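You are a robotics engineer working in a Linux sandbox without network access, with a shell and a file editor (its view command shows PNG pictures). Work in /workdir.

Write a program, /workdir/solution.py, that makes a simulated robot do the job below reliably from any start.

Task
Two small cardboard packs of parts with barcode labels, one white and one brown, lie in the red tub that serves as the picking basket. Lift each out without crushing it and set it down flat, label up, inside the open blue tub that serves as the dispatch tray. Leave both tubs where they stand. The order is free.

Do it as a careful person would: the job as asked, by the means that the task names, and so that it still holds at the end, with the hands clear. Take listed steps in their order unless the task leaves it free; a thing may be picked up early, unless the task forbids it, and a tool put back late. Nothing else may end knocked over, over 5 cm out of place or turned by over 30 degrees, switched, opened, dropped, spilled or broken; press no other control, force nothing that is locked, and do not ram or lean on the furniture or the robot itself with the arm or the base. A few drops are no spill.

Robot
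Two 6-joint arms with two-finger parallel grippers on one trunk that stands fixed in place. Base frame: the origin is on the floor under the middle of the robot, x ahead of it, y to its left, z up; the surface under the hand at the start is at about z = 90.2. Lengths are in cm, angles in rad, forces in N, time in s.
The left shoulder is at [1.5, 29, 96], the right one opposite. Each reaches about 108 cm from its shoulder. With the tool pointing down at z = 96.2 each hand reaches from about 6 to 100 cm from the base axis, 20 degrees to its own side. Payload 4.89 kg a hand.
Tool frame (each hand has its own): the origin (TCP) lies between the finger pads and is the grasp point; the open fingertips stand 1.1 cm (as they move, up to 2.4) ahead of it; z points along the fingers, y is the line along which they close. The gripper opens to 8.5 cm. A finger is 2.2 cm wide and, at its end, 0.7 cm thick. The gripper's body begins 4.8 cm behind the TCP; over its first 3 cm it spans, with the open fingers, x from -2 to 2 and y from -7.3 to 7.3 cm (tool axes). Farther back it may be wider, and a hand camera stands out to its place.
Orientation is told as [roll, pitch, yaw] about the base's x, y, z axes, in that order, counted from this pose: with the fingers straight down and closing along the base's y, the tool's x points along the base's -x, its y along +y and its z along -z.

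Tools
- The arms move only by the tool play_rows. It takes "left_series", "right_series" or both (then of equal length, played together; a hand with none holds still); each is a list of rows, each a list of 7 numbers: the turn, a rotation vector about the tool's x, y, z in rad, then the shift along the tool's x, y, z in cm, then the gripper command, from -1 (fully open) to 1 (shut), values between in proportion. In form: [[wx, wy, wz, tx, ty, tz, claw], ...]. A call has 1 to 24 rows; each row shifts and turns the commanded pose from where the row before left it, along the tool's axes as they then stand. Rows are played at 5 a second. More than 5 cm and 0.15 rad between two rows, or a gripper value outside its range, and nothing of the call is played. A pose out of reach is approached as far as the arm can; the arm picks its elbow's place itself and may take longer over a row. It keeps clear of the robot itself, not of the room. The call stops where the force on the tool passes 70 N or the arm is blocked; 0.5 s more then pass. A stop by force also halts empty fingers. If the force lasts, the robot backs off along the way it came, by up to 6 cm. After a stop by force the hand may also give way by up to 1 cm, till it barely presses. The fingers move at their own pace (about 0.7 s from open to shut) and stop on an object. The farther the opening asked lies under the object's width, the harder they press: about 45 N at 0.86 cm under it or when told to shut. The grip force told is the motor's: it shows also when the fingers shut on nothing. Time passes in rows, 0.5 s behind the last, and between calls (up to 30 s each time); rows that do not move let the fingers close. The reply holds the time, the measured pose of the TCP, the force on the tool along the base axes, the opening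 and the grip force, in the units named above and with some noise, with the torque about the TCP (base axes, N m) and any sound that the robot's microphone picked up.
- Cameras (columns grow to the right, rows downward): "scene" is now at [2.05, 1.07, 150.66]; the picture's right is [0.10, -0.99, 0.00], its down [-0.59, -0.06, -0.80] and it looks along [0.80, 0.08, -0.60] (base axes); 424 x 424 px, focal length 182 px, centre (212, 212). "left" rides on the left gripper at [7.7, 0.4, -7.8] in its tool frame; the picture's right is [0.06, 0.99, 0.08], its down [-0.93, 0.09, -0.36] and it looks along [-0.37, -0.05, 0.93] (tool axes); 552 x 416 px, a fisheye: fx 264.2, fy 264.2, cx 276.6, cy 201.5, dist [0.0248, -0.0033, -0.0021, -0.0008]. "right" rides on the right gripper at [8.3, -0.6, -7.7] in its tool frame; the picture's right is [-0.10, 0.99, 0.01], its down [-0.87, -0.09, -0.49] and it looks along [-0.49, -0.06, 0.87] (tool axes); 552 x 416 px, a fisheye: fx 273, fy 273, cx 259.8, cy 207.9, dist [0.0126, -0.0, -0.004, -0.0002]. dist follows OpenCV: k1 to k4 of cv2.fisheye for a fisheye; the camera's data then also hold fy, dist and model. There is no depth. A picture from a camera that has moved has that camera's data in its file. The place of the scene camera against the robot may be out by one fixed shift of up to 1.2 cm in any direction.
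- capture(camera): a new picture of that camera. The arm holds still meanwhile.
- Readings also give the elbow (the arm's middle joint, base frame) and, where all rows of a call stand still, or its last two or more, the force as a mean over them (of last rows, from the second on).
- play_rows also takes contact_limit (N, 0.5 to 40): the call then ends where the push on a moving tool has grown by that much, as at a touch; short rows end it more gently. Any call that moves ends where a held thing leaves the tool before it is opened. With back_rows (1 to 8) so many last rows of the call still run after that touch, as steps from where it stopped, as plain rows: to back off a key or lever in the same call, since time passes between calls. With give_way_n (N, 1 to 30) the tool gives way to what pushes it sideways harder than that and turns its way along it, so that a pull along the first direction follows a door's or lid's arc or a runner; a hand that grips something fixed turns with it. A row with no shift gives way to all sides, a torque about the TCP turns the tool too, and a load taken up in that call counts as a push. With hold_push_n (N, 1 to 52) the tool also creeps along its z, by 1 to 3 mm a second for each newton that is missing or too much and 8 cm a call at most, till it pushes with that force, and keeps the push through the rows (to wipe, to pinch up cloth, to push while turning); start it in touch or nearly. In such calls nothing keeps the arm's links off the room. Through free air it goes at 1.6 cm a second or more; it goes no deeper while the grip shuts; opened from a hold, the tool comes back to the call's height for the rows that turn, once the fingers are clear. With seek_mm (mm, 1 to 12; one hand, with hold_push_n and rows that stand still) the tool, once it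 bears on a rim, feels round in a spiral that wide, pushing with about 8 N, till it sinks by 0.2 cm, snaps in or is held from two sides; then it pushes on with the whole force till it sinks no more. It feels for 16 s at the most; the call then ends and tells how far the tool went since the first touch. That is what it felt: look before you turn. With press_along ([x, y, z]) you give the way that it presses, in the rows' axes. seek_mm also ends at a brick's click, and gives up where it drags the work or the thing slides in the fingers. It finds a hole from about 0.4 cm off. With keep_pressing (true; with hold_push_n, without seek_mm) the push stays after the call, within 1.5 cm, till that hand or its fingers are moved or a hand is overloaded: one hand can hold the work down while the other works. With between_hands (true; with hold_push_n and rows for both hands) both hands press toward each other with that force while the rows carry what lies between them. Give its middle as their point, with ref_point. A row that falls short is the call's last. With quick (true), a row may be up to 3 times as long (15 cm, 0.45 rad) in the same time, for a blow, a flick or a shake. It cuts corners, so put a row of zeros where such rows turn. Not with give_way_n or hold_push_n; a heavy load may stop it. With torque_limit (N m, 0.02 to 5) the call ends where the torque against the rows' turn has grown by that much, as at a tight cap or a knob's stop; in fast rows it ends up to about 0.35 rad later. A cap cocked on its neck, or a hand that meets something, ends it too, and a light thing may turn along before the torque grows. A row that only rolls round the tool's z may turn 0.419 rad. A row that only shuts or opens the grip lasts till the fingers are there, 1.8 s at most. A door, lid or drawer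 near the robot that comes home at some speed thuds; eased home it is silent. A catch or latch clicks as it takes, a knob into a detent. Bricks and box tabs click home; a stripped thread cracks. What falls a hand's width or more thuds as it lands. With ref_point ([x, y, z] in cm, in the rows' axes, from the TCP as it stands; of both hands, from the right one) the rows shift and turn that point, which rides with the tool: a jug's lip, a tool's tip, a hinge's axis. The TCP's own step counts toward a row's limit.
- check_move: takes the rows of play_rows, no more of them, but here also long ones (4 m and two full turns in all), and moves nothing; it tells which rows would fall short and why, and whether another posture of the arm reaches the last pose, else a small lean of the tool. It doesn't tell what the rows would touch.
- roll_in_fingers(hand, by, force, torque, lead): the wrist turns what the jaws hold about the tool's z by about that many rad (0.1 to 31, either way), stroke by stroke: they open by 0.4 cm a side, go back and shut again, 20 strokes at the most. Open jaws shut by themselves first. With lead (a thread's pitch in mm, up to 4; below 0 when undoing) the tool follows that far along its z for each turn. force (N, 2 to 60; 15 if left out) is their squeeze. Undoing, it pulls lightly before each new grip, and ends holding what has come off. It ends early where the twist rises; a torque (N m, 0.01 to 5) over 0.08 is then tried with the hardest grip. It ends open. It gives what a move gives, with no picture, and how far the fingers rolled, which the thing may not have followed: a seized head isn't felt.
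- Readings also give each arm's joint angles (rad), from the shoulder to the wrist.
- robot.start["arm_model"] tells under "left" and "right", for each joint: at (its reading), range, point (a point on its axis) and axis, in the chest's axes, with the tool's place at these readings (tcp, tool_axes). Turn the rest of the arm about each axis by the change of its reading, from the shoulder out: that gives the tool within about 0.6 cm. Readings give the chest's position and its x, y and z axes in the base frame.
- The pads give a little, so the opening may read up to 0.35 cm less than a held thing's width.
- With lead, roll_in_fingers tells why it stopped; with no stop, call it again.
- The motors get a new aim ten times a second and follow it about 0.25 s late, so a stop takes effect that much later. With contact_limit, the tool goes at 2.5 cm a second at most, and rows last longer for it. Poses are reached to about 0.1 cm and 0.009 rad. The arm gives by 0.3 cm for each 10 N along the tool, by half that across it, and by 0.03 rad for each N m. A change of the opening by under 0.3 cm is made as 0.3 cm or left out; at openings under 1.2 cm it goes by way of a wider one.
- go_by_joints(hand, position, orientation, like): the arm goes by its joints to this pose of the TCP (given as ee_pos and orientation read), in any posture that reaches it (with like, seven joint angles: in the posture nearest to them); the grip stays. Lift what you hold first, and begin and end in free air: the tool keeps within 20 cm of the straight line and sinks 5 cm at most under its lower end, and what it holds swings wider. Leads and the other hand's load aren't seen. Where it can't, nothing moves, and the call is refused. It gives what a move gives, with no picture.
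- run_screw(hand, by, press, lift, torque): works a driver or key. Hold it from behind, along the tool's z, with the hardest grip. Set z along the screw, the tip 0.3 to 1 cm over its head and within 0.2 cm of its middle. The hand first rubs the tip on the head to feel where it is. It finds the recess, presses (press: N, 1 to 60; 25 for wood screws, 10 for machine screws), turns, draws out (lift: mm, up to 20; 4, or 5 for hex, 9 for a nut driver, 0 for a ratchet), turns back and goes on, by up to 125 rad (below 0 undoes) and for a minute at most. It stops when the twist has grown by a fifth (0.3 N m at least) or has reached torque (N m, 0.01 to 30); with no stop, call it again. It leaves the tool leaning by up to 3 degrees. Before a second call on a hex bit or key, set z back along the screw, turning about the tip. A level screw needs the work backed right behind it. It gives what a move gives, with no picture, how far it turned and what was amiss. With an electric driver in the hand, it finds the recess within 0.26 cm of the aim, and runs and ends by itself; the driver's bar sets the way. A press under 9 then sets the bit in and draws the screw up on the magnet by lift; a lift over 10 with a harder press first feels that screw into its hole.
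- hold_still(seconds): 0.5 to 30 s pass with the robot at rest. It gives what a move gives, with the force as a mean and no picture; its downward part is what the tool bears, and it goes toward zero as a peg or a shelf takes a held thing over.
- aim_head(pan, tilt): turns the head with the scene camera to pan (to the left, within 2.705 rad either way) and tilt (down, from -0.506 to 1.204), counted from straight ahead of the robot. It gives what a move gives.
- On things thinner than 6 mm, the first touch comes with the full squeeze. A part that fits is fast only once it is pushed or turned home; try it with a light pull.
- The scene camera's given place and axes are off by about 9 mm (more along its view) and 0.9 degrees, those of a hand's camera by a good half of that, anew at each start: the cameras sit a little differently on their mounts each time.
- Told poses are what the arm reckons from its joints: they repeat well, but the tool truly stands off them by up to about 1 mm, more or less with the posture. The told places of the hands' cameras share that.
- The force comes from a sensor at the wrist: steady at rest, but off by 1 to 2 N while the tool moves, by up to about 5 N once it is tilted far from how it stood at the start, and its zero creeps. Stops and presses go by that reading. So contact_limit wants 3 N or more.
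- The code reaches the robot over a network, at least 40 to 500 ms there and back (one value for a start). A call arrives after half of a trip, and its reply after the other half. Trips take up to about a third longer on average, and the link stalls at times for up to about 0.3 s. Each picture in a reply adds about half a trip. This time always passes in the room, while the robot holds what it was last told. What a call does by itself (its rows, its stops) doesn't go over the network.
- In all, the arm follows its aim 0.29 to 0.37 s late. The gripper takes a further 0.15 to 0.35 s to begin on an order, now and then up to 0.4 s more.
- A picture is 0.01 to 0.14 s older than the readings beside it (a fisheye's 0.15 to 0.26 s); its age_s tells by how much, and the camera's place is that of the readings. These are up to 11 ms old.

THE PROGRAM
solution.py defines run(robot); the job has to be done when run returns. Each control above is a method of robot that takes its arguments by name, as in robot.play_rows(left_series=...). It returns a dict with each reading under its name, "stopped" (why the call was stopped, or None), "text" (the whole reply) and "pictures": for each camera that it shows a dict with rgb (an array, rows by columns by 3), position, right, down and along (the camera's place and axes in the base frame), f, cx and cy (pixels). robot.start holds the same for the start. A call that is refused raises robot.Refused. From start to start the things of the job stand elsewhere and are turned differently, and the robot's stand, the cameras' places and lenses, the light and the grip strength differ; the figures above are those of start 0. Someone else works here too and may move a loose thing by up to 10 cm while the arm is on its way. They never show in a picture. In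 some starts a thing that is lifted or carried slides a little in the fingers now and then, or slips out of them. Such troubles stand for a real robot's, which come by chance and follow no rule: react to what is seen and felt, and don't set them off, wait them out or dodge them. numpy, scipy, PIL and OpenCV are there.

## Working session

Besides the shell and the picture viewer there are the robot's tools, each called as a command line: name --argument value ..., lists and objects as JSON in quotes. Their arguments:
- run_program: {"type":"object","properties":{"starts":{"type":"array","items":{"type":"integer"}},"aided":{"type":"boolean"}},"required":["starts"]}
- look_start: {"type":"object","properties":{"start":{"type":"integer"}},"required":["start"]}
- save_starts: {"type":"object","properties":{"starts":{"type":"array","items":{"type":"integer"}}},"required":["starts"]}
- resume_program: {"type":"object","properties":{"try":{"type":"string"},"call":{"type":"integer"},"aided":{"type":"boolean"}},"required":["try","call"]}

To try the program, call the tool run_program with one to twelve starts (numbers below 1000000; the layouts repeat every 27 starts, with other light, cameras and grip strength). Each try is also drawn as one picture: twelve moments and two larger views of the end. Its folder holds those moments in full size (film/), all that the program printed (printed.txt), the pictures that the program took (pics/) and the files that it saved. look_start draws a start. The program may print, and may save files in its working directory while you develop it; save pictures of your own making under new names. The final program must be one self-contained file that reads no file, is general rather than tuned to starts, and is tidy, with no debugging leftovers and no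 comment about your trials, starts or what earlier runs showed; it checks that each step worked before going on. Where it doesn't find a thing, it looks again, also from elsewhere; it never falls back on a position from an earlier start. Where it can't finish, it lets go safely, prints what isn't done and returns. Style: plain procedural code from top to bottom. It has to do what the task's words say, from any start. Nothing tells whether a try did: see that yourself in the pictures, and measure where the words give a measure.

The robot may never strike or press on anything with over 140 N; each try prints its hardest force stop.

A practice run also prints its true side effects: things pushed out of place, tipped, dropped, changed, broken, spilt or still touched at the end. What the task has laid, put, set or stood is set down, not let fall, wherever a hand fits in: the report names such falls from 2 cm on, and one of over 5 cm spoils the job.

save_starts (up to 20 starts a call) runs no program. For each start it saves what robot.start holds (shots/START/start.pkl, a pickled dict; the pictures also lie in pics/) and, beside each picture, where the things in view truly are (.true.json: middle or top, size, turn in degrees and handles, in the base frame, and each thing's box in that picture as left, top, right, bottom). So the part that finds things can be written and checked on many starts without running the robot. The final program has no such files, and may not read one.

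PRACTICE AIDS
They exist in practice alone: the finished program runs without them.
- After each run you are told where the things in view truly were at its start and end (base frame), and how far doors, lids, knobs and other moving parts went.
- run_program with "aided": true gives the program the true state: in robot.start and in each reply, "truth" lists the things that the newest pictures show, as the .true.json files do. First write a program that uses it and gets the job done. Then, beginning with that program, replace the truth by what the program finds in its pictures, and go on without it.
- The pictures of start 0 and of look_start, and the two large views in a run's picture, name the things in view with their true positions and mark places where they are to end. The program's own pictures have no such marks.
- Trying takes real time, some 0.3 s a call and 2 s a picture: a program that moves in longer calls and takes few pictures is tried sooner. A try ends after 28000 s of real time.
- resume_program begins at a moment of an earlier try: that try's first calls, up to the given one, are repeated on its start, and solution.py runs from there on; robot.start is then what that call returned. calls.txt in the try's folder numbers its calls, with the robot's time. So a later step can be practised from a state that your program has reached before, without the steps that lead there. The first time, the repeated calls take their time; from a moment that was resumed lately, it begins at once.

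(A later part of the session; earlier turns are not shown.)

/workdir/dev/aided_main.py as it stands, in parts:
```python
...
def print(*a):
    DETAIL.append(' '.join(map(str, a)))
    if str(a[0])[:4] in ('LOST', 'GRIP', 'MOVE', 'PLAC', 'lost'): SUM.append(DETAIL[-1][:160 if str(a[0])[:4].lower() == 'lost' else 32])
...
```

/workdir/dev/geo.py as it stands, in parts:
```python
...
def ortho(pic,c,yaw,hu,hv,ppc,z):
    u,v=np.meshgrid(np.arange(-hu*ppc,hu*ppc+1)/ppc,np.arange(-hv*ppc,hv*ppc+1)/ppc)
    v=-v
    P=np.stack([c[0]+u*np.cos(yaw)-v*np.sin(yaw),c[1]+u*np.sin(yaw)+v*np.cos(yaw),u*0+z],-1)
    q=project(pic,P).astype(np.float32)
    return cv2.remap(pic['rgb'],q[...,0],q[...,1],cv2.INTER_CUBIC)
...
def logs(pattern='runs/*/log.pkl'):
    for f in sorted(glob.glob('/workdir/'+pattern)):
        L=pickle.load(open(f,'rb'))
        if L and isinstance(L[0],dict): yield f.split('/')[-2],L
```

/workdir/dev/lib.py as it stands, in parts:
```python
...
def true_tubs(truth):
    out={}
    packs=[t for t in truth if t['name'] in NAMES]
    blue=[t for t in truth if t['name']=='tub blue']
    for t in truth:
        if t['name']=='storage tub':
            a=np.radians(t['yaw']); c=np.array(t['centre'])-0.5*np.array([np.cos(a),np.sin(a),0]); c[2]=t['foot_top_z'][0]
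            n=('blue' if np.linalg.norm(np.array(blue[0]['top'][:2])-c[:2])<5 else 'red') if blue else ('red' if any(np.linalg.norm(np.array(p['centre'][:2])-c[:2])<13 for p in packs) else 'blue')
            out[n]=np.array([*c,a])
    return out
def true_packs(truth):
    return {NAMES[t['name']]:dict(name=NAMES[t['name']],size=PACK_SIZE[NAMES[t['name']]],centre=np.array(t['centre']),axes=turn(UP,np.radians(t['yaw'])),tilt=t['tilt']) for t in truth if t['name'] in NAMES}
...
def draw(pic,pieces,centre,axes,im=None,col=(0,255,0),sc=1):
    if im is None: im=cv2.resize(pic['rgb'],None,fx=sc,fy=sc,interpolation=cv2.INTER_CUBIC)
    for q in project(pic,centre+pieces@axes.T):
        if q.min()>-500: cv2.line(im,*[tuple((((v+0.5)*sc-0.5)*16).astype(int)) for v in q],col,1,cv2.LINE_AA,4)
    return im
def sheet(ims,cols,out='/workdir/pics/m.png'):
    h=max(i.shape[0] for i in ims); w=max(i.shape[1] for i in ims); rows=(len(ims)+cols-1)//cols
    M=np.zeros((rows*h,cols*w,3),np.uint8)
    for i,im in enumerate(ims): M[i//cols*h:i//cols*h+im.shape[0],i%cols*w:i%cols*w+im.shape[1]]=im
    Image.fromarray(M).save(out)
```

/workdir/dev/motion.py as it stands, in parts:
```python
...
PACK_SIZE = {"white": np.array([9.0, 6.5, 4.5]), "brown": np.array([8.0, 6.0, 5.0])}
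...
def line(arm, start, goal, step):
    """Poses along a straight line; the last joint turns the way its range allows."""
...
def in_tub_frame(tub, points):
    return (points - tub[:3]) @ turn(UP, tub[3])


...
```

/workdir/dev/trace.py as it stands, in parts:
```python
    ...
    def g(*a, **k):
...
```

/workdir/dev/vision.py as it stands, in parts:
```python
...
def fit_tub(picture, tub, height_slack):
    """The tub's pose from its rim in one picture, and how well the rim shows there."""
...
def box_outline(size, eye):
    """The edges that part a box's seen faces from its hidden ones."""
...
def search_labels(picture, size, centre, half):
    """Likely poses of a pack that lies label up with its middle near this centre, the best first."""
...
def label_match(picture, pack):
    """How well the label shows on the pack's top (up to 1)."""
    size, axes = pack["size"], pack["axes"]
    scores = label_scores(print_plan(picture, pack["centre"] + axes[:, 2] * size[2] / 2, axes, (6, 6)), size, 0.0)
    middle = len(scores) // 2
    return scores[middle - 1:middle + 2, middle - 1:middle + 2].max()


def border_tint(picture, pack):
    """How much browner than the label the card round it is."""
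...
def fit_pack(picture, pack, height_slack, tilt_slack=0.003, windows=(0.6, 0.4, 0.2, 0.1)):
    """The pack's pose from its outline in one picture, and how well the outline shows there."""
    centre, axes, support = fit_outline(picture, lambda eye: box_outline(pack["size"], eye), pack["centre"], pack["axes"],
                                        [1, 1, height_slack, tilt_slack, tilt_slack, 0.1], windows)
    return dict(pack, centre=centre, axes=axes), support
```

```bash
cd /workdir/dev && cat > t5.py <<'E'
from lib import *
from geo import ortho
ims=[]
for k,L in logs('runs/0[01][137]_*/log.pkl'):
    n=int(k.split('start')[1])
    if n%27 in [i[0] for i in ims]: continue
    z=[t for t in L[0]['truth'] if t['name']=='storage tub'][0]['foot_top_z'][0]
    im=ortho(L[0]['pic'],(65,15),-np.pi/2,75,35,3.5,z); im=(255*(im/255.)**0.6).astype(np.uint8)
    for x in (70,80,90): r=int((100-x)*3.5); cv2.line(im,(0,r),(600,r),(0,255,0),1)
    cv2.putText(im,k,(5,235),0,0.6,(255,255,255),1); ims.append((n%27,im))
sheet([i for _,i in sorted(ims,key=lambda t:t[0])],3)
E
python3 t5.py
```

```text
(no output)
```

View /workdir/pics/m.png

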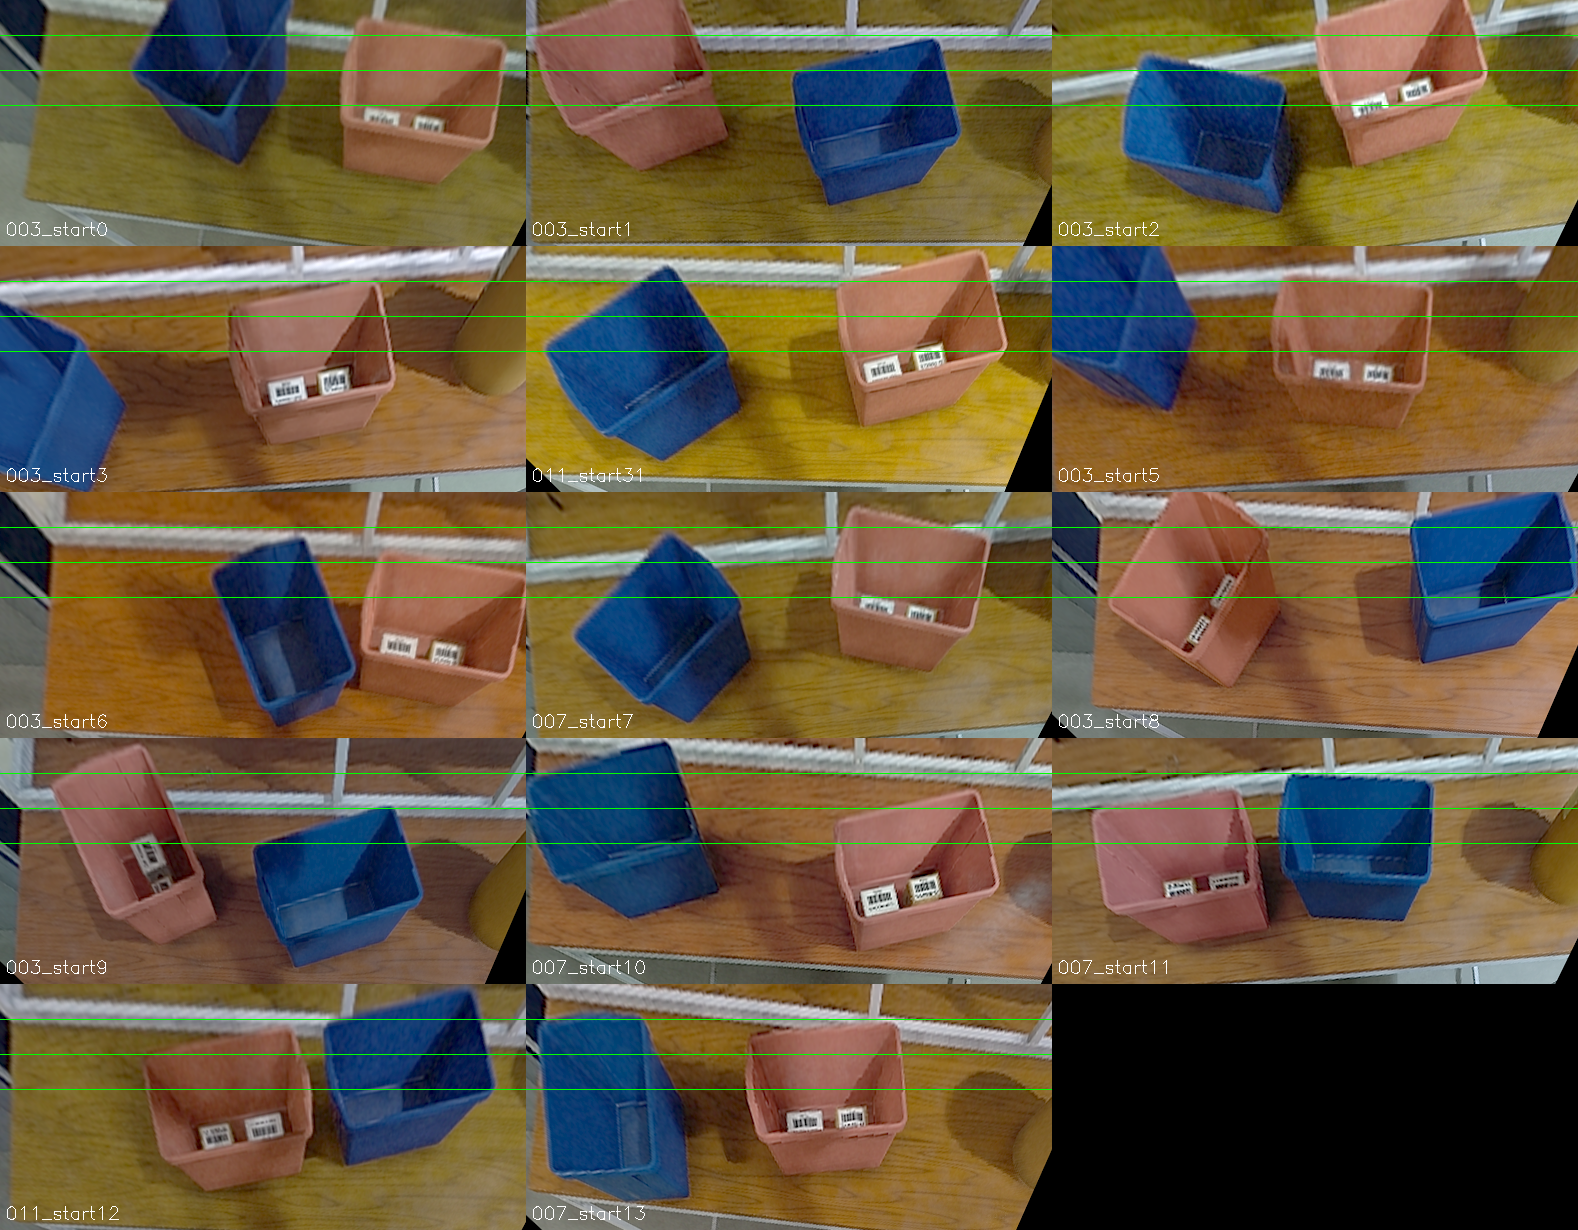

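```bash
cd /workdir/dev && cat > t6.py <<'E'
from lib import *
R=dict(logs('runs/*/log.pkl'))
L=R['003_start9']; T=true_tubs(sum([e['truth'] for e in L[:5]],[])); g=T['red'].copy(); g[2]=90.55
print('start 9 support, height fixed / free:',fit_tub(L[4]['pic'],g,0.1),fit_tub(L[4]['pic'],g,1.0))
for k,L in R.items():
    if k[:3] in('004','005','008','006'): continue
    T=true_tubs(sum([e['truth'] for e in L[:5]],[])); P0=true_packs(sum([e['truth'] for e in L[:5]],[])); done=set()
    seq={n:[] for n in P0}
    for e in L:
        for n,p in true_packs(e['truth']).items():
            l=in_tub_frame(T['red'],p['centre'])
            if abs(l[0])<13 and abs(l[1])<9 and l[2]<3.2 and np.linalg.norm(p['centre']-P0[n]['centre'])>1.5: seq[n].append(tuple(l[:2].round(1).tolist()))
    for n,s in seq.items():
        if s: print(k,n,list(dict.fromkeys(s))[:3])
e=R['011_start11'][19]; pic=e['pic']; n='brown'; size=PACK_SIZE[n]; im=None
for cen,ax in search_labels(pic,size,np.array([50.8,48.4,92.73]),8.0):
    pk,sup=fit_pack(pic,dict(name=n,size=size,centre=cen,axes=ax),1.0); print(cen,pk['centre'],sup,label_match(pic,pk),border_tint(pic,pk))
    im=draw(pic,box_outline(size,(pic['position']-pk['centre'])@pk['axes']),pk['centre'],pk['axes'],im,sc=2); break
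sheet([im],1)
E
python3 t6.py
```

```text
start 9 support, height fixed / free: (array([57.28, 41.42, 90.64,  0.43]), np.float64(0.6865988571573202)) (array([57.08, 41.24, 91.24,  0.43]), np.float64(0.9534044890618716))
003_start0 white [(3.8, -2.0)]
003_start5 white [(1.3, 3.2), (0.9, 3.4)]
003_start8 white [(-2.7, -0.3), (-3.2, -0.4)]
003_start9 brown [(-0.5, 1.4), (2.0, 2.1)]
007_start11 brown [(-7.0, 3.9), (-7.0, 1.3), (-6.9, -3.9)]
007_start13 brown [(-5.1, -2.9), (-5.0, -2.9), (-5.0, -2.8)]
007_start28 brown [(-3.5, -1.8)]
007_start29 white [(-2.3, 1.7)]
011_start0 white [(3.4, 1.7)]
011_start12 white [(3.8, 3.0), (3.8, 1.0)]
011_start3 white [(6.7, 4.2)]
011_start31 brown [(0.6, -1.7)]
[51.12 46.42 92.73] [51.11 46.66 92.43] 0.5121925918479515 0.40281632048546584 0.5832815
```

View /workdir/pics/m.png

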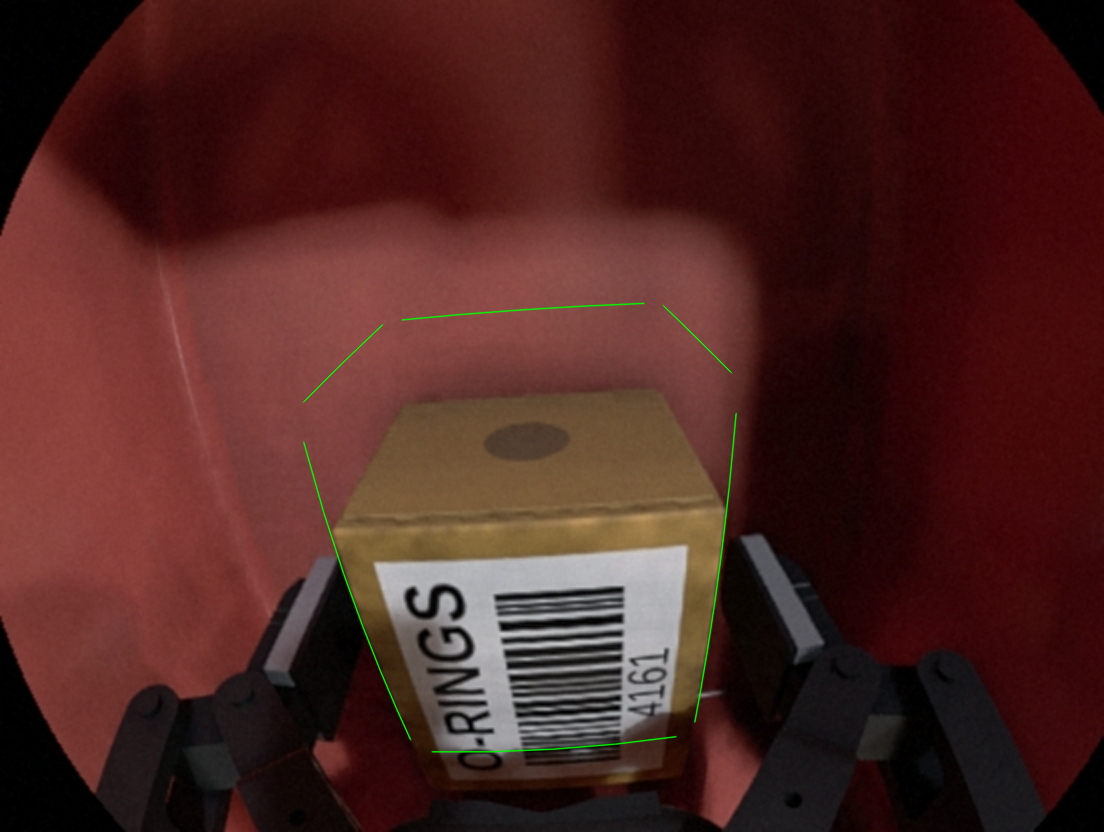

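```bash
cd /workdir && ls && ls dev runs && cat dev/motion.py
```

```text
dev
pics
runs
shots
solution.py
start0
dev:
aided_main.py
build.sh
exp_drag.py
exp_grip.py
exp_grip2.py
exp_grip3.py
exp_hand.py
geo.py
lib.py
main.py
mont.py
motion.py
plantest.py
summ.py
t2.py
t3.py
t4.py
t5.py
t6.py
t_pack.py
t_tub.py
trace.py
vision.py

runs:
002_start4
003_start0
003_start1
003_start2
003_start3
003_start5
003_start6
003_start8
003_start9
004_start0
004_start1
004_start6
005_start1
005_start10
005_start3
005_start6
005_start7
006_start1
006_start11
006_start12
006_start3
006_start4
006_start7
007_start10
007_start11
007_start12
007_start13
007_start27
007_start28
007_start29
007_start30
007_start31
007_start32
007_start5
007_start7
008_start1
008_start12
008_start31
008_start32
009_start0
010_start13
011_start0
011_start1
011_start11
011_start12
011_start29
011_start3
011_start31
011_start5
011_start8
011_start9
import itertools

import cv2
import numpy as np
from scipy.spatial.distance import cdist
from scipy.spatial.transform import Rotation

# Lengths are in cm, angles in rad, forces in N.
HANDS = ("left", "right")
UP = np.array([0.0, 0.0, 1.0])
TOOL_DOWN = np.diag([-1.0, 1.0, -1.0])
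OPEN = 8.5
REACH = 80.0
TWIST = 2.97
PACK_SIZE = {"white": np.array([9.0, 6.5, 4.5]), "brown": np.array([8.0, 6.0, 5.0])}
TUB_FLOOR = np.array([13.1, 8.7])
TUB_MOUTH = np.array([15.35, 10.3])
TUB_RIM = np.array([16.2, 11.2])
TUB_HEIGHT = 14.1
RIM_EDGE = 13.6
TUB_BASE = 0.3
LABEL_PER_CM = 5
TABLE = 90.2
CARRY = 22.0
GRIP_FORCE = 1.6
LEAST_SQUEEZE = 0.08
MOST_SQUEEZE = 0.15
LEANS = (0.0, 0.17, -0.17, 0.35, -0.35, 0.5, -0.5)
NUDGE_GAP = 0.35


class Trouble(Exception):
    """A step did not go as planned."""


def unit(v):
    return v / np.linalg.norm(v)


def turn(axis, angle):
    return Rotation.from_rotvec(np.asarray(axis, float) * angle).as_matrix()


def box_corners(size):
    return np.array(list(itertools.product((-0.5, 0.5), repeat=3))) * size


def arm_dimensions(model, chest):
    """Base point and wrist offsets of one arm."""
    point, axis = np.array(model["point"]), np.array(model["axis"])
    wrist = (point[6] - point[5]) @ axis[5]
    return {"base": point[0] + chest, "offset": (point[6] - point[0]) @ axis[1], "wrist": abs(wrist),
            "tool": np.linalg.norm(model["tcp"] - point[5] - wrist * axis[5])}


def arm_posture(arm, p, z):
    """Heading, fifth axis, wrist points and stretch of the arm, for a TCP p with the fingers along z."""
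    centre = p - arm["tool"] * z
    d = centre - arm["base"]
    heading = np.arctan2(d[1], d[0]) - np.arcsin(np.clip(arm["offset"] / np.hypot(d[0], d[1]), -1, 1))
    ahead = np.array([np.cos(heading), np.sin(heading), 0.0])
    across = np.array([-ahead[1], ahead[0], 0.0])
    fifth = unit(np.cross(z, across))
    inner = centre - arm["wrist"] * fifth
    outer = inner - arm["offset"] * across
    return ahead, fifth, np.array([centre, inner, outer]), np.linalg.norm(outer - arm["base"])


def twist_of(arm, p, R):
    """Angle of the last joint, anticlockwise seen from above."""
    fifth = arm_posture(arm, p, R[:, 2])[1]
    return np.arctan2(np.cross(fifth, R[:, 0]) @ R[:, 2], -fifth @ R[:, 0])


def axes_in_reach(arm, p, z, twist):
    """Tool axes for this twist, with the fingers leaned outward from z as far as the reach demands."""
    for _ in range(40):
        ahead, fifth, _, stretch = arm_posture(arm, p, z)
        if stretch <= REACH:
            break
        z = turn(np.cross(ahead, UP), 0.02) @ z
    x = -turn(z, -twist) @ fifth
    return np.column_stack([x, np.cross(z, x), z])


def line(arm, start, goal, step):
    """Poses along a straight line; the last joint turns the way its range allows."""
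    (p0, R0), (p1, R1) = start, goal
    t0, t1 = twist_of(arm, p0, R0), np.clip(twist_of(arm, p1, R1), -TWIST, TWIST)
    lean = np.linalg.norm(R1[:, 2] - R0[:, 2])
    count = int(np.ceil(max(np.linalg.norm(p1 - p0) / step, abs(t1 - t0) / 0.12, lean / 0.07, 1)))
    poses = []
    for s in np.arange(1, count + 1) / count:
        p = p0 + s * (p1 - p0)
        poses.append((p, axes_in_reach(arm, p, unit((1 - s) * R0[:, 2] + s * R1[:, 2]), t0 + s * (t1 - t0))))
    return poses


def tool_pose(job, hand):
    reading = job["reading"]
    R = Rotation.from_euler("xyz", reading[hand + "_orientation"]).as_matrix() @ TOOL_DOWN
    return np.array(reading[hand + "_ee_pos"], float), R


def claw(opening):
    return float(np.clip(1 - 2 * opening / OPEN, -1, 1))


def play(job, hand, poses, **limits):
    """Play the poses as rows. Returns why the arm stopped early, or None."""
    p, R = tool_pose(job, hand)
    rows = []
    for p1, R1 in poses:
        spin = Rotation.from_matrix(R.T @ R1).as_rotvec()
        parts = int(max(np.linalg.norm(spin) / 0.145, np.linalg.norm(p1 - p) / 4.8)) + 1
        for k in range(parts):
            shift = (R @ turn(spin, k / parts)).T @ (p1 - p) / parts
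            rows.append([*(spin / parts).tolist(), *shift.tolist(), claw(job["opening"][hand])])
        p, R = p1, R1
    for first in range(0, len(rows), 24):
        job["reading"] = job["robot"].play_rows(**{hand + "_series": rows[first:first + 24]}, **limits)
        if job["reading"]["stopped"]:
            return job["reading"]["stopped"]
    return None


def move(job, hand, goal, step=3.5, **limits):
    return play(job, hand, line(job["arms"][hand], tool_pose(job, hand), goal, step), **limits)


def set_opening(job, hand, opening):
    """Order this opening, wait till the fingers rest, and return the grip force."""
    job["opening"][hand] = opening
    rows = [[0, 0, 0, 0, 0, 0, claw(opening)]] * 4
    for _ in range(4):
        before = job["reading"]
        job["reading"] = job["robot"].play_rows(**{hand + "_series": rows})
        width, force = (job["reading"][hand + key] for key in ("_gripper_width", "_gripper_force"))
        if abs(width - opening) < 0.15 or abs(width - before[hand + "_gripper_width"]) < 0.03 and force > 1:
            break
    return force


def travel(job, hand, goal, step=4.0):
    """Rise to the carrying height, cross over, and come down on the goal."""
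    arm = job["arms"][hand]
    p, R = tool_pose(job, hand)
    level = job["table"] + CARRY
    stops = [(p, R)]
    if p[2] < level - 1:
        stops.append((np.array([p[0], p[1], level]), R))
    if goal[0][2] < level - 1:
        stops.append((np.array([goal[0][0], goal[0][1], level]), goal[1]))
    stops.append(goal)
    poses = [stops[0]]
    for stop in stops[1:]:
        poses += line(arm, poses[-1], stop, step)
    return play(job, hand, poses[1:])


def fingertip(opening):
    """How far the fingertips stand ahead of the TCP."""
    return 1.1 + 1.3 * np.sqrt(max(0.0, 1 - (opening / OPEN) ** 2))


def hand_points(opening, camera):
    """Points on the outside of the gripper and its camera, in the tool frame."""
    tip, gap, shut = fingertip(opening), opening / 2, 1 - opening / OPEN
    profile = [(1.1, gap, tip), (1.1, gap + 0.75, tip), (1.1, gap + 0.9, tip - 2.2), (1.4, gap + 1.4, tip - 3.6),
               (1.4, gap + 3.1, tip - 4.7), (1.4, gap + 3.1, tip - 5.8), (1.4, 6.9 - 0.6 * shut, -8.5 + 2.3 * shut),
               (2.0, 4.5, -9.0), (2.0, 2.0, -4.8)]
    points = [(sx * x, sy * y, z) for x, y, z in profile for sx in (-1, 1) for sy in (-1, 1)]
    points += [(4.2 * np.cos(a), 4.2 * np.sin(a), z) for a in np.arange(8) * np.pi / 4 for z in (-8, -11, -14, -17)]
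    plug = np.array([-4.4, 0.0, -11.4]) + box_corners(np.array([2.0, 4.0, 4.2]))
    return np.vstack([points, plug, camera + [0.4, 0.0, -1.3] + box_corners(np.array([3.8, 4.2, 3.8]))])


def in_tub_frame(tub, points):
    return (points - tub[:3]) @ turn(UP, tub[3])


def wall_depth(local):
    """How far points given in a tub's frame lie inside its sloping walls."""
    share = np.clip(local[..., 2:] / TUB_HEIGHT, 0, 1)
    return np.min(TUB_FLOOR + share * (TUB_MOUTH - TUB_FLOOR) - np.abs(local[..., :2]), axis=-1)


def tub_holding(job, point):
    return next((name for name, tub in job["tubs"].items() if wall_depth(in_tub_frame(tub, point)) > 0), None)


def box_distance(pack, points):
    q = np.abs((points - pack["centre"]) @ pack["axes"]) - pack["size"] / 2
    return np.linalg.norm(np.maximum(q, 0), axis=-1) + np.minimum(q.max(axis=-1), 0)


def clearance(job, hand, pose, points, others):
    """Least distance of the tool's points and the wrist from the tubs and the other packs."""
    p, R = pose
    world = p + points @ R.T
    least = arm_posture(job["arms"][hand], p, R[:, 2])[2][:, 2].min() - job["table"] - TUB_HEIGHT - 4.5
    for tub in job["tubs"].values():
        local = in_tub_frame(tub, world)
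        depth = wall_depth(local)
        beside = depth if wall_depth(in_tub_frame(tub, p)) > 0 else -depth - 2.0
        least = min(least, np.maximum(beside, local[:, 2] - TUB_HEIGHT).min())
    for pack in others:
        least = min(least, box_distance(pack, world).min())
    return least


def stop_cost(job, hand, pose, points, others):
    """Cost of going straight down to this pose and up again; infinite where it cannot be done."""
    arm = job["arms"][hand]
    p, R = pose
    twist = twist_of(arm, p, R)
    if abs(twist) > TWIST or arm_posture(arm, p, R[:, 2])[3] > REACH:
        return np.inf
    least = clearance(job, hand, pose, points, others)
    for rise in (3, 6, 9, 12, 15, CARRY - 3):
        if least < 0.3:
            return np.inf
        q = p + rise * UP
        S = axes_in_reach(arm, q, R[:, 2], twist)
        least = min(least, clearance(job, hand, (q, S), points, others))
    extra_lean = np.linalg.norm(S[:, 2] - R[:, 2])
    if least < 0.3 or extra_lean > 0.5:
        return np.inf
    return 6 * max(0.0, 1.5 - least) ** 2 + 3 * extra_lean + 2 * max(0.0, abs(twist) - 2.8)


def upright_side(pack):
    return int(np.argmax(np.abs(pack["axes"][2])))


def hand_cost(job, hand):
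    return 0.0 if hand == job["busy"] else 1.5


def grasp_options(job, pack, others, leans=LEANS):
    """Ways to take the pack, cheapest first, each with the pack's pose in the fingers."""
    options = []
    up = upright_side(pack)
    normal = pack["axes"][:, up] * np.sign(pack["axes"][2, up])
    height = pack["size"][up]
    middle = pack["centre"] + normal * max(3.0 - height / 2, height / 2 - 2.5)
    sides = [k for k in range(3) if k != up and pack["size"][k] < OPEN - 1.5]
    for hand, side, sign, lean in itertools.product(HANDS, sides, (1, -1), leans):
        y = sign * pack["axes"][:, side]
        square = np.column_stack([np.cross(y, -normal), y, -normal]) @ turn([0, 1, 0], lean)
        width = pack["size"][side]
        points = hand_points(OPEN, job["cameras"][hand])
        cost, aside = stop_cost(job, hand, (middle, square), points, others), 0.0
        if cost > 1.5:
            cost, aside = min([(cost, 0.0)] + [
                (stop_cost(job, hand, (middle + shift * y, square), points, others) + 1.5, shift) for shift in (0.4, -0.4)])
        if np.isfinite(cost):
            options.append({"cost": cost + 4 * abs(lean) + hand_cost(job, hand), "hand": hand, "pose": (middle + aside * y, square), "width": width,
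                            "held": (square.T @ (pack["centre"] - middle), square.T @ pack["axes"])})
    return sorted(options, key=lambda option: option["cost"])


def tool_pose_for(held, centre, axes):
    """Where the tool must be so that the held pack lies at this centre with these axes."""
    R = axes @ held[1].T
    return centre - R @ held[0], R


def place_cost(job, grasp, size, spot, others):
    hand, held = grasp["hand"], grasp["held"]
    points = np.vstack([hand_points(min(OPEN, grasp["width"] + 1.5), job["cameras"][hand]),
                        held[0] + box_corners(size) @ held[1].T])
    return stop_cost(job, hand, tool_pose_for(held, *spot), points, others)


def tray_spots(job, size, end):
    """Flat, label-up poses in one half of the blue tub, each with a cost for lying off the best place."""
    tub = job["tubs"]["blue"]
    for along, aside, skew, flip in itertools.product((6.0, 7.0), (0.0,), (0.0, 0.2, -0.2), (0.0, np.pi)):
        centre = tub[:3] + turn(UP, tub[3]) @ [end * along, aside, TUB_BASE + size[2] / 2]
        yield (centre, turn(UP, tub[3] + skew + flip)), abs(along - 6.0) + 6 * abs(skew)


def best_move(job, pack, grasps, spots, others):
    """The cheapest pair of a grasp and a spot, or None."""
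    best = None
    for grasp in grasps:
        for spot, extra in spots:
            if best and grasp["cost"] + extra >= best["cost"]:
                continue
            cost = grasp["cost"] + extra + place_cost(job, grasp, pack["size"], spot, others)
            if np.isfinite(cost) and (best is None or cost < best["cost"]):
                best = {"cost": cost, "grasp": grasp, "spot": spot}
    return best


def pack_room(job, pack, others):
    """Least distance of a lying pack from the tubs' walls and the other packs."""
    grid = np.array(list(itertools.product((-0.5, 0.0, 0.5), repeat=3)))
    points = pack["centre"] + (grid * pack["size"]) @ pack["axes"].T
    gaps = [box_distance(other, points).min() for other in others]
    for tub in job["tubs"].values():
        depth = wall_depth(in_tub_frame(tub, points))
        gaps.append(depth.min() if wall_depth(in_tub_frame(tub, pack["centre"])) > 0 else -depth.max() - 0.5)
    return min(gaps)


def nudge_poses(job, pack, others, push):
    """The cheapest way to straddle the pack so that one finger can push it by this vector, or None."""
    way, best = unit(push), None
    up = upright_side(pack)
    side = int(np.argmax(np.abs(way @ pack["axes"])))
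    edge = pack["centre"] + UP * pack["size"][up] / 2 - way * pack["size"][side] / 2
    for hand, sign, roll, lean in itertools.product(HANDS, (1, -1), (0.1, 0.2, 0.28), (0.0, 0.2, -0.2, 0.4, -0.4)):
        R = turn(np.cross(UP, way), roll) @ np.column_stack([np.cross(sign * way, -UP), sign * way, -UP])
        R = R @ turn([0, 1, 0], lean)
        depth = 1.9 - 2.5 * roll
        tip = edge - depth * UP - (NUDGE_GAP + depth * np.tan(roll)) * way
        p = tip - R @ [0.0, -sign * OPEN / 2, fingertip(OPEN)]
        points = hand_points(OPEN, job["cameras"][hand])
        if (p + points @ R.T)[:, 2].min() < pack["centre"][2] - pack["size"][up] / 2 + 0.4:
            continue
        goal = p + push + NUDGE_GAP * way
        cost = sum(stop_cost(job, hand, (q, R), points, others) for q in (p, goal))
        cost += 4 * roll + 4 * abs(lean) + hand_cost(job, hand)
        if np.isfinite(cost) and (best is None or cost < best["cost"]):
            best = {"cost": cost, "hand": hand, "pose": (p, R), "goal": goal}
    return best


def plan_nudge(job, pack, others):
    """A short sideways push to a place where the fingers fit round the pack, or None."""
    room = min(pack_room(job, pack, others), 0.3) - 0.1
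    up, nudges = upright_side(pack), []
    sides = [k for k in range(3) if k != up and pack["size"][k] < OPEN - 1.5]
    for side, length in itertools.product(sides, (2.0, -2.0, 3.5, -3.5)):
        push = length * unit(pack["axes"][:, side] * [1, 1, 0])
        stages = [dict(pack, centre=pack["centre"] + share * push) for share in (0.5, 1.0)]
        if all(pack_room(job, stage, others) > room for stage in stages):
            grasps = grasp_options(job, stages[-1], others)
            nudge = nudge_poses(job, pack, others, push) if grasps else None
            if nudge:
                nudges.append(dict(nudge, cost=nudge["cost"] + grasps[0]["cost"] + 0.1 * abs(length)))
    return min(nudges, key=lambda nudge: nudge["cost"], default=None)
```

```bash
cd /workdir && cat dev/vision.py
```

```text
def project(picture, points):
    """Pixel of each point; far outside the picture where the lens does not show it."""
    d = points - picture["position"]
    x, y, z = d @ picture["right"], d @ picture["down"], d @ picture["along"]
    radius = np.maximum(np.hypot(x, y), 1e-9)
    angle = np.arctan2(radius, z)
    if picture.get("model") == "fisheye":
        scale = angle * np.polyval([*picture["dist"][::-1], 1.0], angle ** 2) / radius
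    else:
        scale = 1 / np.maximum(z, 1e-3)
    pixel = np.stack([picture["cx"] + picture["f"] * scale * x,
                      picture["cy"] + picture.get("fy", picture["f"]) * scale * y], axis=-1)
    return np.where(angle[..., None] < 1.07, pixel, -1000.0)


def colours_at(picture, pixels):
    """Colours at a grid of pixels, NaN outside the picture."""
    if "smooth" not in picture:
        picture["smooth"] = cv2.GaussianBlur(picture["rgb"].astype(np.float32), (0, 0), 0.7) + 6
    return cv2.remap(picture["smooth"], pixels.astype(np.float32), None, cv2.INTER_LINEAR, borderValue=(np.nan,) * 3)


def tones(colours):
    """Brightness and two colour ratios, of which shadows change only the first."""
    return np.log(colours) @ np.array([[0.1, 1.0, 0.0], [0.1, -1.0, -1.0], [0.1, 0.0, 1.0]], np.float32)


def plane_points(centre, axes, half, per_cm):
    """A grid on the plane of the first two axes; columns run along the first."""
    u, v = (np.arange(-round(h * per_cm), round(h * per_cm) + 1) / per_cm for h in half)
    return centre + u[None, :, None] * axes[:, 0] + v[:, None, None] * axes[:, 1]


def turned(image, yaw):
    """A square plan, resampled so that its columns run along this yaw."""
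    middle = (image.shape[0] - 1) / 2
    matrix = cv2.getRotationMatrix2D((middle, middle), np.degrees(yaw), 1.0)
    return cv2.warpAffine(image, matrix, image.shape[1::-1], borderValue=(np.nan,) * 3)


def outline_scores(plan, half, per_cm):
    """For each place of a plan, how clearly a rectangle's four sides show round it (0 to 1)."""
    down, across = (np.linalg.norm(g, axis=-1) * per_cm for g in np.gradient(plan, axis=(0, 1)))
    total = 0.0
    for axis, step in ((1, across - down), (0, down - across)):
        strength = np.nan_to_num(np.clip(step, 0, None) / (np.abs(step) + 0.05 * per_cm), nan=0.2)
        length = int(1.6 * half[axis] * per_cm) | 1
        side = cv2.blur(strength.astype(np.float32), (1, length) if axis else (length, 1))
        side = cv2.dilate(side, np.ones((3, 3)))
        reach = round(half[1 - axis] * per_cm)
        total = total + np.sqrt(np.roll(side, reach, axis).clip(0)) + np.sqrt(np.roll(side, -reach, axis).clip(0))
    return (total / 4) ** 2


def tub_colour(colours, name):
    """How well colours suit the red or the blue tub (0 to 1)."""
    tone = tones(colours)
    red, blue = tone[..., 1], tone[..., 2]
    if name == "blue":
        return np.clip((blue - red) / 0.5 - 0.5, 0, 1)
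    return np.clip(red / 0.15 - 1, 0, 1) * np.clip(1.5 + blue / np.maximum(red, 0.1), 0.2, 1)


def search_tub(pictures, name, table):
    """Rough poses of this tub, the likeliest first, from its rim and its colour in several pictures."""
    per_cm, half = 2.0, 90.0
    centre = np.array([55.0, 0.0, table + RIM_EDGE])
    points = plane_points(centre, np.eye(3), (half, half), per_cm)
    plans = [colours_at(picture, project(picture, points)) for picture in pictures]
    shade = np.array([tub_colour(plan, name) for plan in plans])
    shade = (np.nansum(shade, axis=0) / np.isfinite(shade).sum(axis=0).clip(1)).astype(np.float32)
    shade[np.hypot(points[..., 0], points[..., 1]) > 108] = 0
    plans = [tones(plan) for plan in plans]
    peaks = []
    for yaw in np.arange(45) * np.pi / 45:
        outline = np.mean([outline_scores(turned(plan, yaw), TUB_RIM, per_cm) for plan in plans], axis=0)
        score = outline * cv2.blur(np.nan_to_num(turned(shade, yaw)), tuple((2 * per_cm * TUB_MOUTH).astype(int)))
        row, column = np.unravel_index(np.argmax(score), score.shape)
        place = centre + turn(UP, yaw) @ [column / per_cm - half, row / per_cm - half, -RIM_EDGE]
        peaks.append((score[row, column], np.array([*place, yaw])))
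    guesses = []
    for _, tub in sorted(peaks, key=lambda peak: -peak[0]):
        if all(np.linalg.norm(tub[:2] - other[:2]) > 10 for other in guesses):
            guesses.append(tub)
    return guesses[:3]


def find_borders(picture, pixels, normal, reach):
    """Where the thing ends along each outward normal, in pixels, and how clear that is (0 to 1).

    The colours just inside and outside the expected outline tell the thing from its background."""
    offsets = np.arange(-2 * reach - 4, 2 * reach + 4.1, max(0.5, reach / 8))
    grid = pixels[:, :, None] + offsets[:, None] * normal[:, None, None]
    profile = colours_at(picture, grid.reshape(-1, len(offsets), 2)).reshape(*grid.shape[:3], 3).mean(axis=1)
    valid = np.isfinite(profile[..., 0])
    profile = np.nan_to_num(profile, nan=1.0)
    tone = tones(profile) / 0.07
    likeness = []
    for side in (-1, 1):
        known = tone[valid & (side * offsets > 0.5 * reach + 1)][::3]
        distance = cdist(tone.reshape(-1, 3), known, "sqeuclidean")
        likeness.append(((1 + distance / 4) ** -3).sum(axis=1).reshape(valid.shape) / max(len(known), 1) + 1e-9)
    inside = np.where(valid, likeness[0] / (likeness[0] + likeness[1]), 0.5)
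    gap = offsets[:, None] - offsets
    step = np.sign(gap) * np.exp(-0.5 * (gap / (1.5 + 0.5 * reach)) ** 2)
    drop = -2 * (inside - 0.5) @ step / np.abs(step).sum(axis=0).max()
    peak = np.argmax(drop * np.exp(-0.5 * (offsets / reach / 1.5) ** 2), axis=1)
    contrast = np.linalg.norm(np.gradient(profile, axis=1), axis=-1) * np.abs(np.gradient(inside, axis=1)) ** 0.5
    mass = (np.abs(gap[peak]) < 2.1) * contrast ** 2 + 1e-12 * (gap[peak] == 0)
    seen = valid[:, np.abs(offsets) < reach].all(axis=1)
    return mass @ offsets / mass.sum(axis=1), seen * np.clip(2 * drop[np.arange(len(peak)), peak], 0, 1), seen


def fit_outline(picture, outline_of, centre, axes, slack, windows):
    """Move a model till its outline lies on that in the picture.

    outline_of(eye) gives short straight pieces in the model's frame, for a camera at eye.
    slack tells how far the first guess may be off: three shifts and three turns, along the base axes.
    Returns the pose and the share of the outline that the picture bears out."""
    change, prior = np.zeros(6), 1 / np.square(slack)

    def pose(change):
        return centre + change[:3], turn(change[3:], 1.0) @ axes

    def placed(points, change):
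        p, R = pose(change)
        return p + points @ R.T

    for window in windows:
        p, R = pose(change)
        pieces = outline_of((picture["position"] - p) @ R)
        points = pieces[:, :1] + np.linspace(0, 1, 9)[:, None] * (pieces[:, 1:] - pieces[:, :1])
        pixels = project(picture, placed(points, change))
        middle = placed(points.mean(axis=(0, 1)), change)
        normal = (pixels[:, -1] - pixels[:, 0]) @ [[0, 1], [-1, 0]]
        normal *= np.sign(((pixels[:, 4] - project(picture, middle)) * normal).sum(axis=1, keepdims=True))
        normal /= np.linalg.norm(normal, axis=1, keepdims=True) + 1e-9
        reach = np.clip(window * picture["f"] / np.linalg.norm(middle - picture["position"]), 2.0, 30.0)
        offset, clear, seen = find_borders(picture, pixels, normal, reach)

        def misses(change):
            return ((project(picture, placed(points[:, 4], change)) - pixels[:, 4]) * normal).sum(axis=1) - offset

        for spread in (2 * reach, reach, reach / 2):
            miss = misses(change)
            slope = np.column_stack([(misses(change + 1e-4 * e) - miss) / 1e-4 for e in np.eye(6)])
            weight = clear / (1 + (miss / spread) ** 2) ** 2 / spread ** 2
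            change -= np.linalg.solve(slope.T @ (weight[:, None] * slope) + np.diag(prior),
                                      slope.T @ (weight * miss) + prior * change)
    support = np.sum(clear / (1 + (misses(change) / reach) ** 2)) / max(seen.sum(), 0.6 * len(seen))
    return *pose(change), support


def chain(points):
    """The straight pieces between neighbouring points."""
    return np.stack([points[:-1], points[1:]], axis=1)


def rim_outline(_eye):
    """The outer edge of a tub's rim, which bows out at its +x end."""
    x, y = np.linspace(-13, 13, 11), np.linspace(-8, 8, 7)
    lines = [(x, TUB_RIM[1]), (x, -TUB_RIM[1]), (-TUB_RIM[0], y), (TUB_RIM[0] + 1.1 - (y / 8.5) ** 2, y)]
    return np.vstack([chain(np.column_stack(np.broadcast_arrays(u, v, RIM_EDGE))) for u, v in lines])


def fit_tub(picture, tub, height_slack):
    """The tub's pose from its rim in one picture, and how well the rim shows there."""
    best, table = (tub, 0.0), tub[2]
    for windows in ((2.5, 2.0, 1.5, 1.0, 0.5, 0.25), (2.0, 1.0, 0.5, 0.25), (1.0, 0.5, 0.25)):
        x, y, _, yaw = best[0]
        for flip in (0.0, np.pi):
            centre, axes, support = fit_outline(picture, rim_outline, np.array([x, y, table]), turn(UP, yaw + flip),
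                                                [3, 3, height_slack, 0.003, 0.003, 0.2], windows)
            if support > best[1]:
                best = np.array([*centre, np.arctan2(axes[1, 0], axes[0, 0])]), support
    return best


def box_outline(size, eye):
    """The edges that part a box's seen faces from its hidden ones."""
    pieces = []
    for along, (a, b) in enumerate(((1, 2), (0, 2), (0, 1))):
        for side_a, side_b in itertools.product((-1, 1), repeat=2):
            if (side_a * eye[a] > size[a] / 2) != (side_b * eye[b] > size[b] / 2):
                points = np.zeros((int(size[along] / 1.3) + 1, 3))
                points[:, along] = np.linspace(-0.44, 0.44, len(points))
                points[:, a], points[:, b] = side_a / 2, side_b / 2
                pieces.append(chain(points * size))
    return np.vstack(pieces)


def label_pattern(size):
    """The light and dark of a pack's label: title, barcode and number."""
    points = plane_points(np.zeros(3), np.eye(3), 0.42 * size[:2], LABEL_PER_CM) / size
    pattern = 0.0
    for half, low, high, ink in ((0.365, 0.19, 0.335, 0.45), (0.34, -0.243, 0.1, 0.7), (0.13, -0.39, -0.266, 0.3)):
        along = (half - np.abs(points[..., 0])) * size[0]
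        across = np.minimum(points[..., 1] - low, high - points[..., 1]) * size[1]
        pattern = pattern - ink * np.clip(0.5 + 2.5 * along, 0, 1) * np.clip(0.5 + 2.5 * across, 0, 1)
    return (pattern - pattern.mean()).astype(np.float32)


def print_plan(picture, centre, axes, half):
    """A straightened view of a plane, whatever the light: how dark the print is, and which way its stripes run."""
    colours = colours_at(picture, project(picture, plane_points(centre, axes, half, 2 * LABEL_PER_CM)))
    light = np.nan_to_num(colours.min(axis=-1), nan=6.0)
    soft = cv2.GaussianBlur(light, (0, 0), 1.2)
    ink = soft / cv2.morphologyEx(soft, cv2.MORPH_CLOSE, np.ones((int(5.2 * LABEL_PER_CM) | 1,) * 2)) - 1
    down, across = np.gradient(np.log(light + 10))
    stripes = cv2.blur(np.dstack([across ** 2 - down ** 2, 2 * across * down, across ** 2 + down ** 2]), (5, 5))
    return np.dstack([ink, stripes[..., :2] / (stripes[..., 2:] + 0.03 ** 2)])[::2, ::2].astype(np.float32)


def label_scores(plan, size, yaw):
    """How well a label that runs along the columns matches at each place of a plan turned by this yaw (up to 1)."""
    plan, pattern = np.nan_to_num(plan), label_pattern(size)
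    ink, window = cv2.blur(plan[..., 0], (3, 1)), pattern.shape[::-1]
    spread = cv2.blur(ink ** 2, window) - cv2.blur(ink, window) ** 2
    layout = cv2.filter2D(ink, -1, pattern) / pattern.size / pattern.std() / np.sqrt(spread + 0.08 ** 2)
    barcode = (pattern < 0.9 * pattern.min()).astype(np.float32)
    stripes = cv2.filter2D(plan[..., 1] * np.cos(2 * yaw) + plan[..., 2] * np.sin(2 * yaw), -1, barcode / barcode.sum())
    return layout.clip(0) * np.sqrt(stripes.clip(0))


def search_labels(picture, size, centre, half):
    """Likely poses of a pack that lies label up with its middle near this centre, the best first."""
    plan = print_plan(picture, centre + UP * size[2] / 2, np.eye(3), (half, half))
    peaks, poses = [], []
    for yaw in np.arange(72) * np.pi / 36:
        scores = label_scores(turned(plan, yaw), size, yaw)
        for _ in range(2):
            _, score, _, place = cv2.minMaxLoc(scores)
            cv2.circle(scores, place, 4 * LABEL_PER_CM, 0.0, -1)
            peaks.append((score, centre + turn(UP, yaw)[:, :2] @ (np.array(place) / LABEL_PER_CM - half), turn(UP, yaw)))
    for score, middle, axes in sorted(peaks, key=lambda peak: -peak[0]):
        if score > 0.2 and all(np.linalg.norm(middle - other) > 3 for other, _ in poses):
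            poses.append((middle, axes))
    return poses[:4]


def label_match(picture, pack):
    """How well the label shows on the pack's top (up to 1)."""
    size, axes = pack["size"], pack["axes"]
    scores = label_scores(print_plan(picture, pack["centre"] + axes[:, 2] * size[2] / 2, axes, (6, 6)), size, 0.0)
    middle = len(scores) // 2
    return scores[middle - 1:middle + 2, middle - 1:middle + 2].max()


def border_tint(picture, pack):
    """How much browner than the label the card round it is."""
    x, tint = np.linspace(-0.38, 0.38, 12), []
    for y in (0.455, 0.375):
        rows = np.array([np.column_stack(np.broadcast_arrays(x, side * y, 0.5)) for side in (-1, 1)])
        tone = tones(colours_at(picture, project(picture, pack["centre"] + (rows * pack["size"]) @ pack["axes"].T)))
        tint.append(np.median(np.nan_to_num(tone[..., 1] - tone[..., 2])))
    return tint[0] - tint[1]


def fit_pack(picture, pack, height_slack, tilt_slack=0.003, windows=(0.6, 0.4, 0.2, 0.1)):
    """The pack's pose from its outline in one picture, and how well the outline shows there."""
    centre, axes, support = fit_outline(picture, lambda eye: box_outline(pack["size"], eye), pack["centre"], pack["axes"],
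                                        [1, 1, height_slack, tilt_slack, tilt_slack, 0.1], windows)
    return dict(pack, centre=centre, axes=axes), support
```

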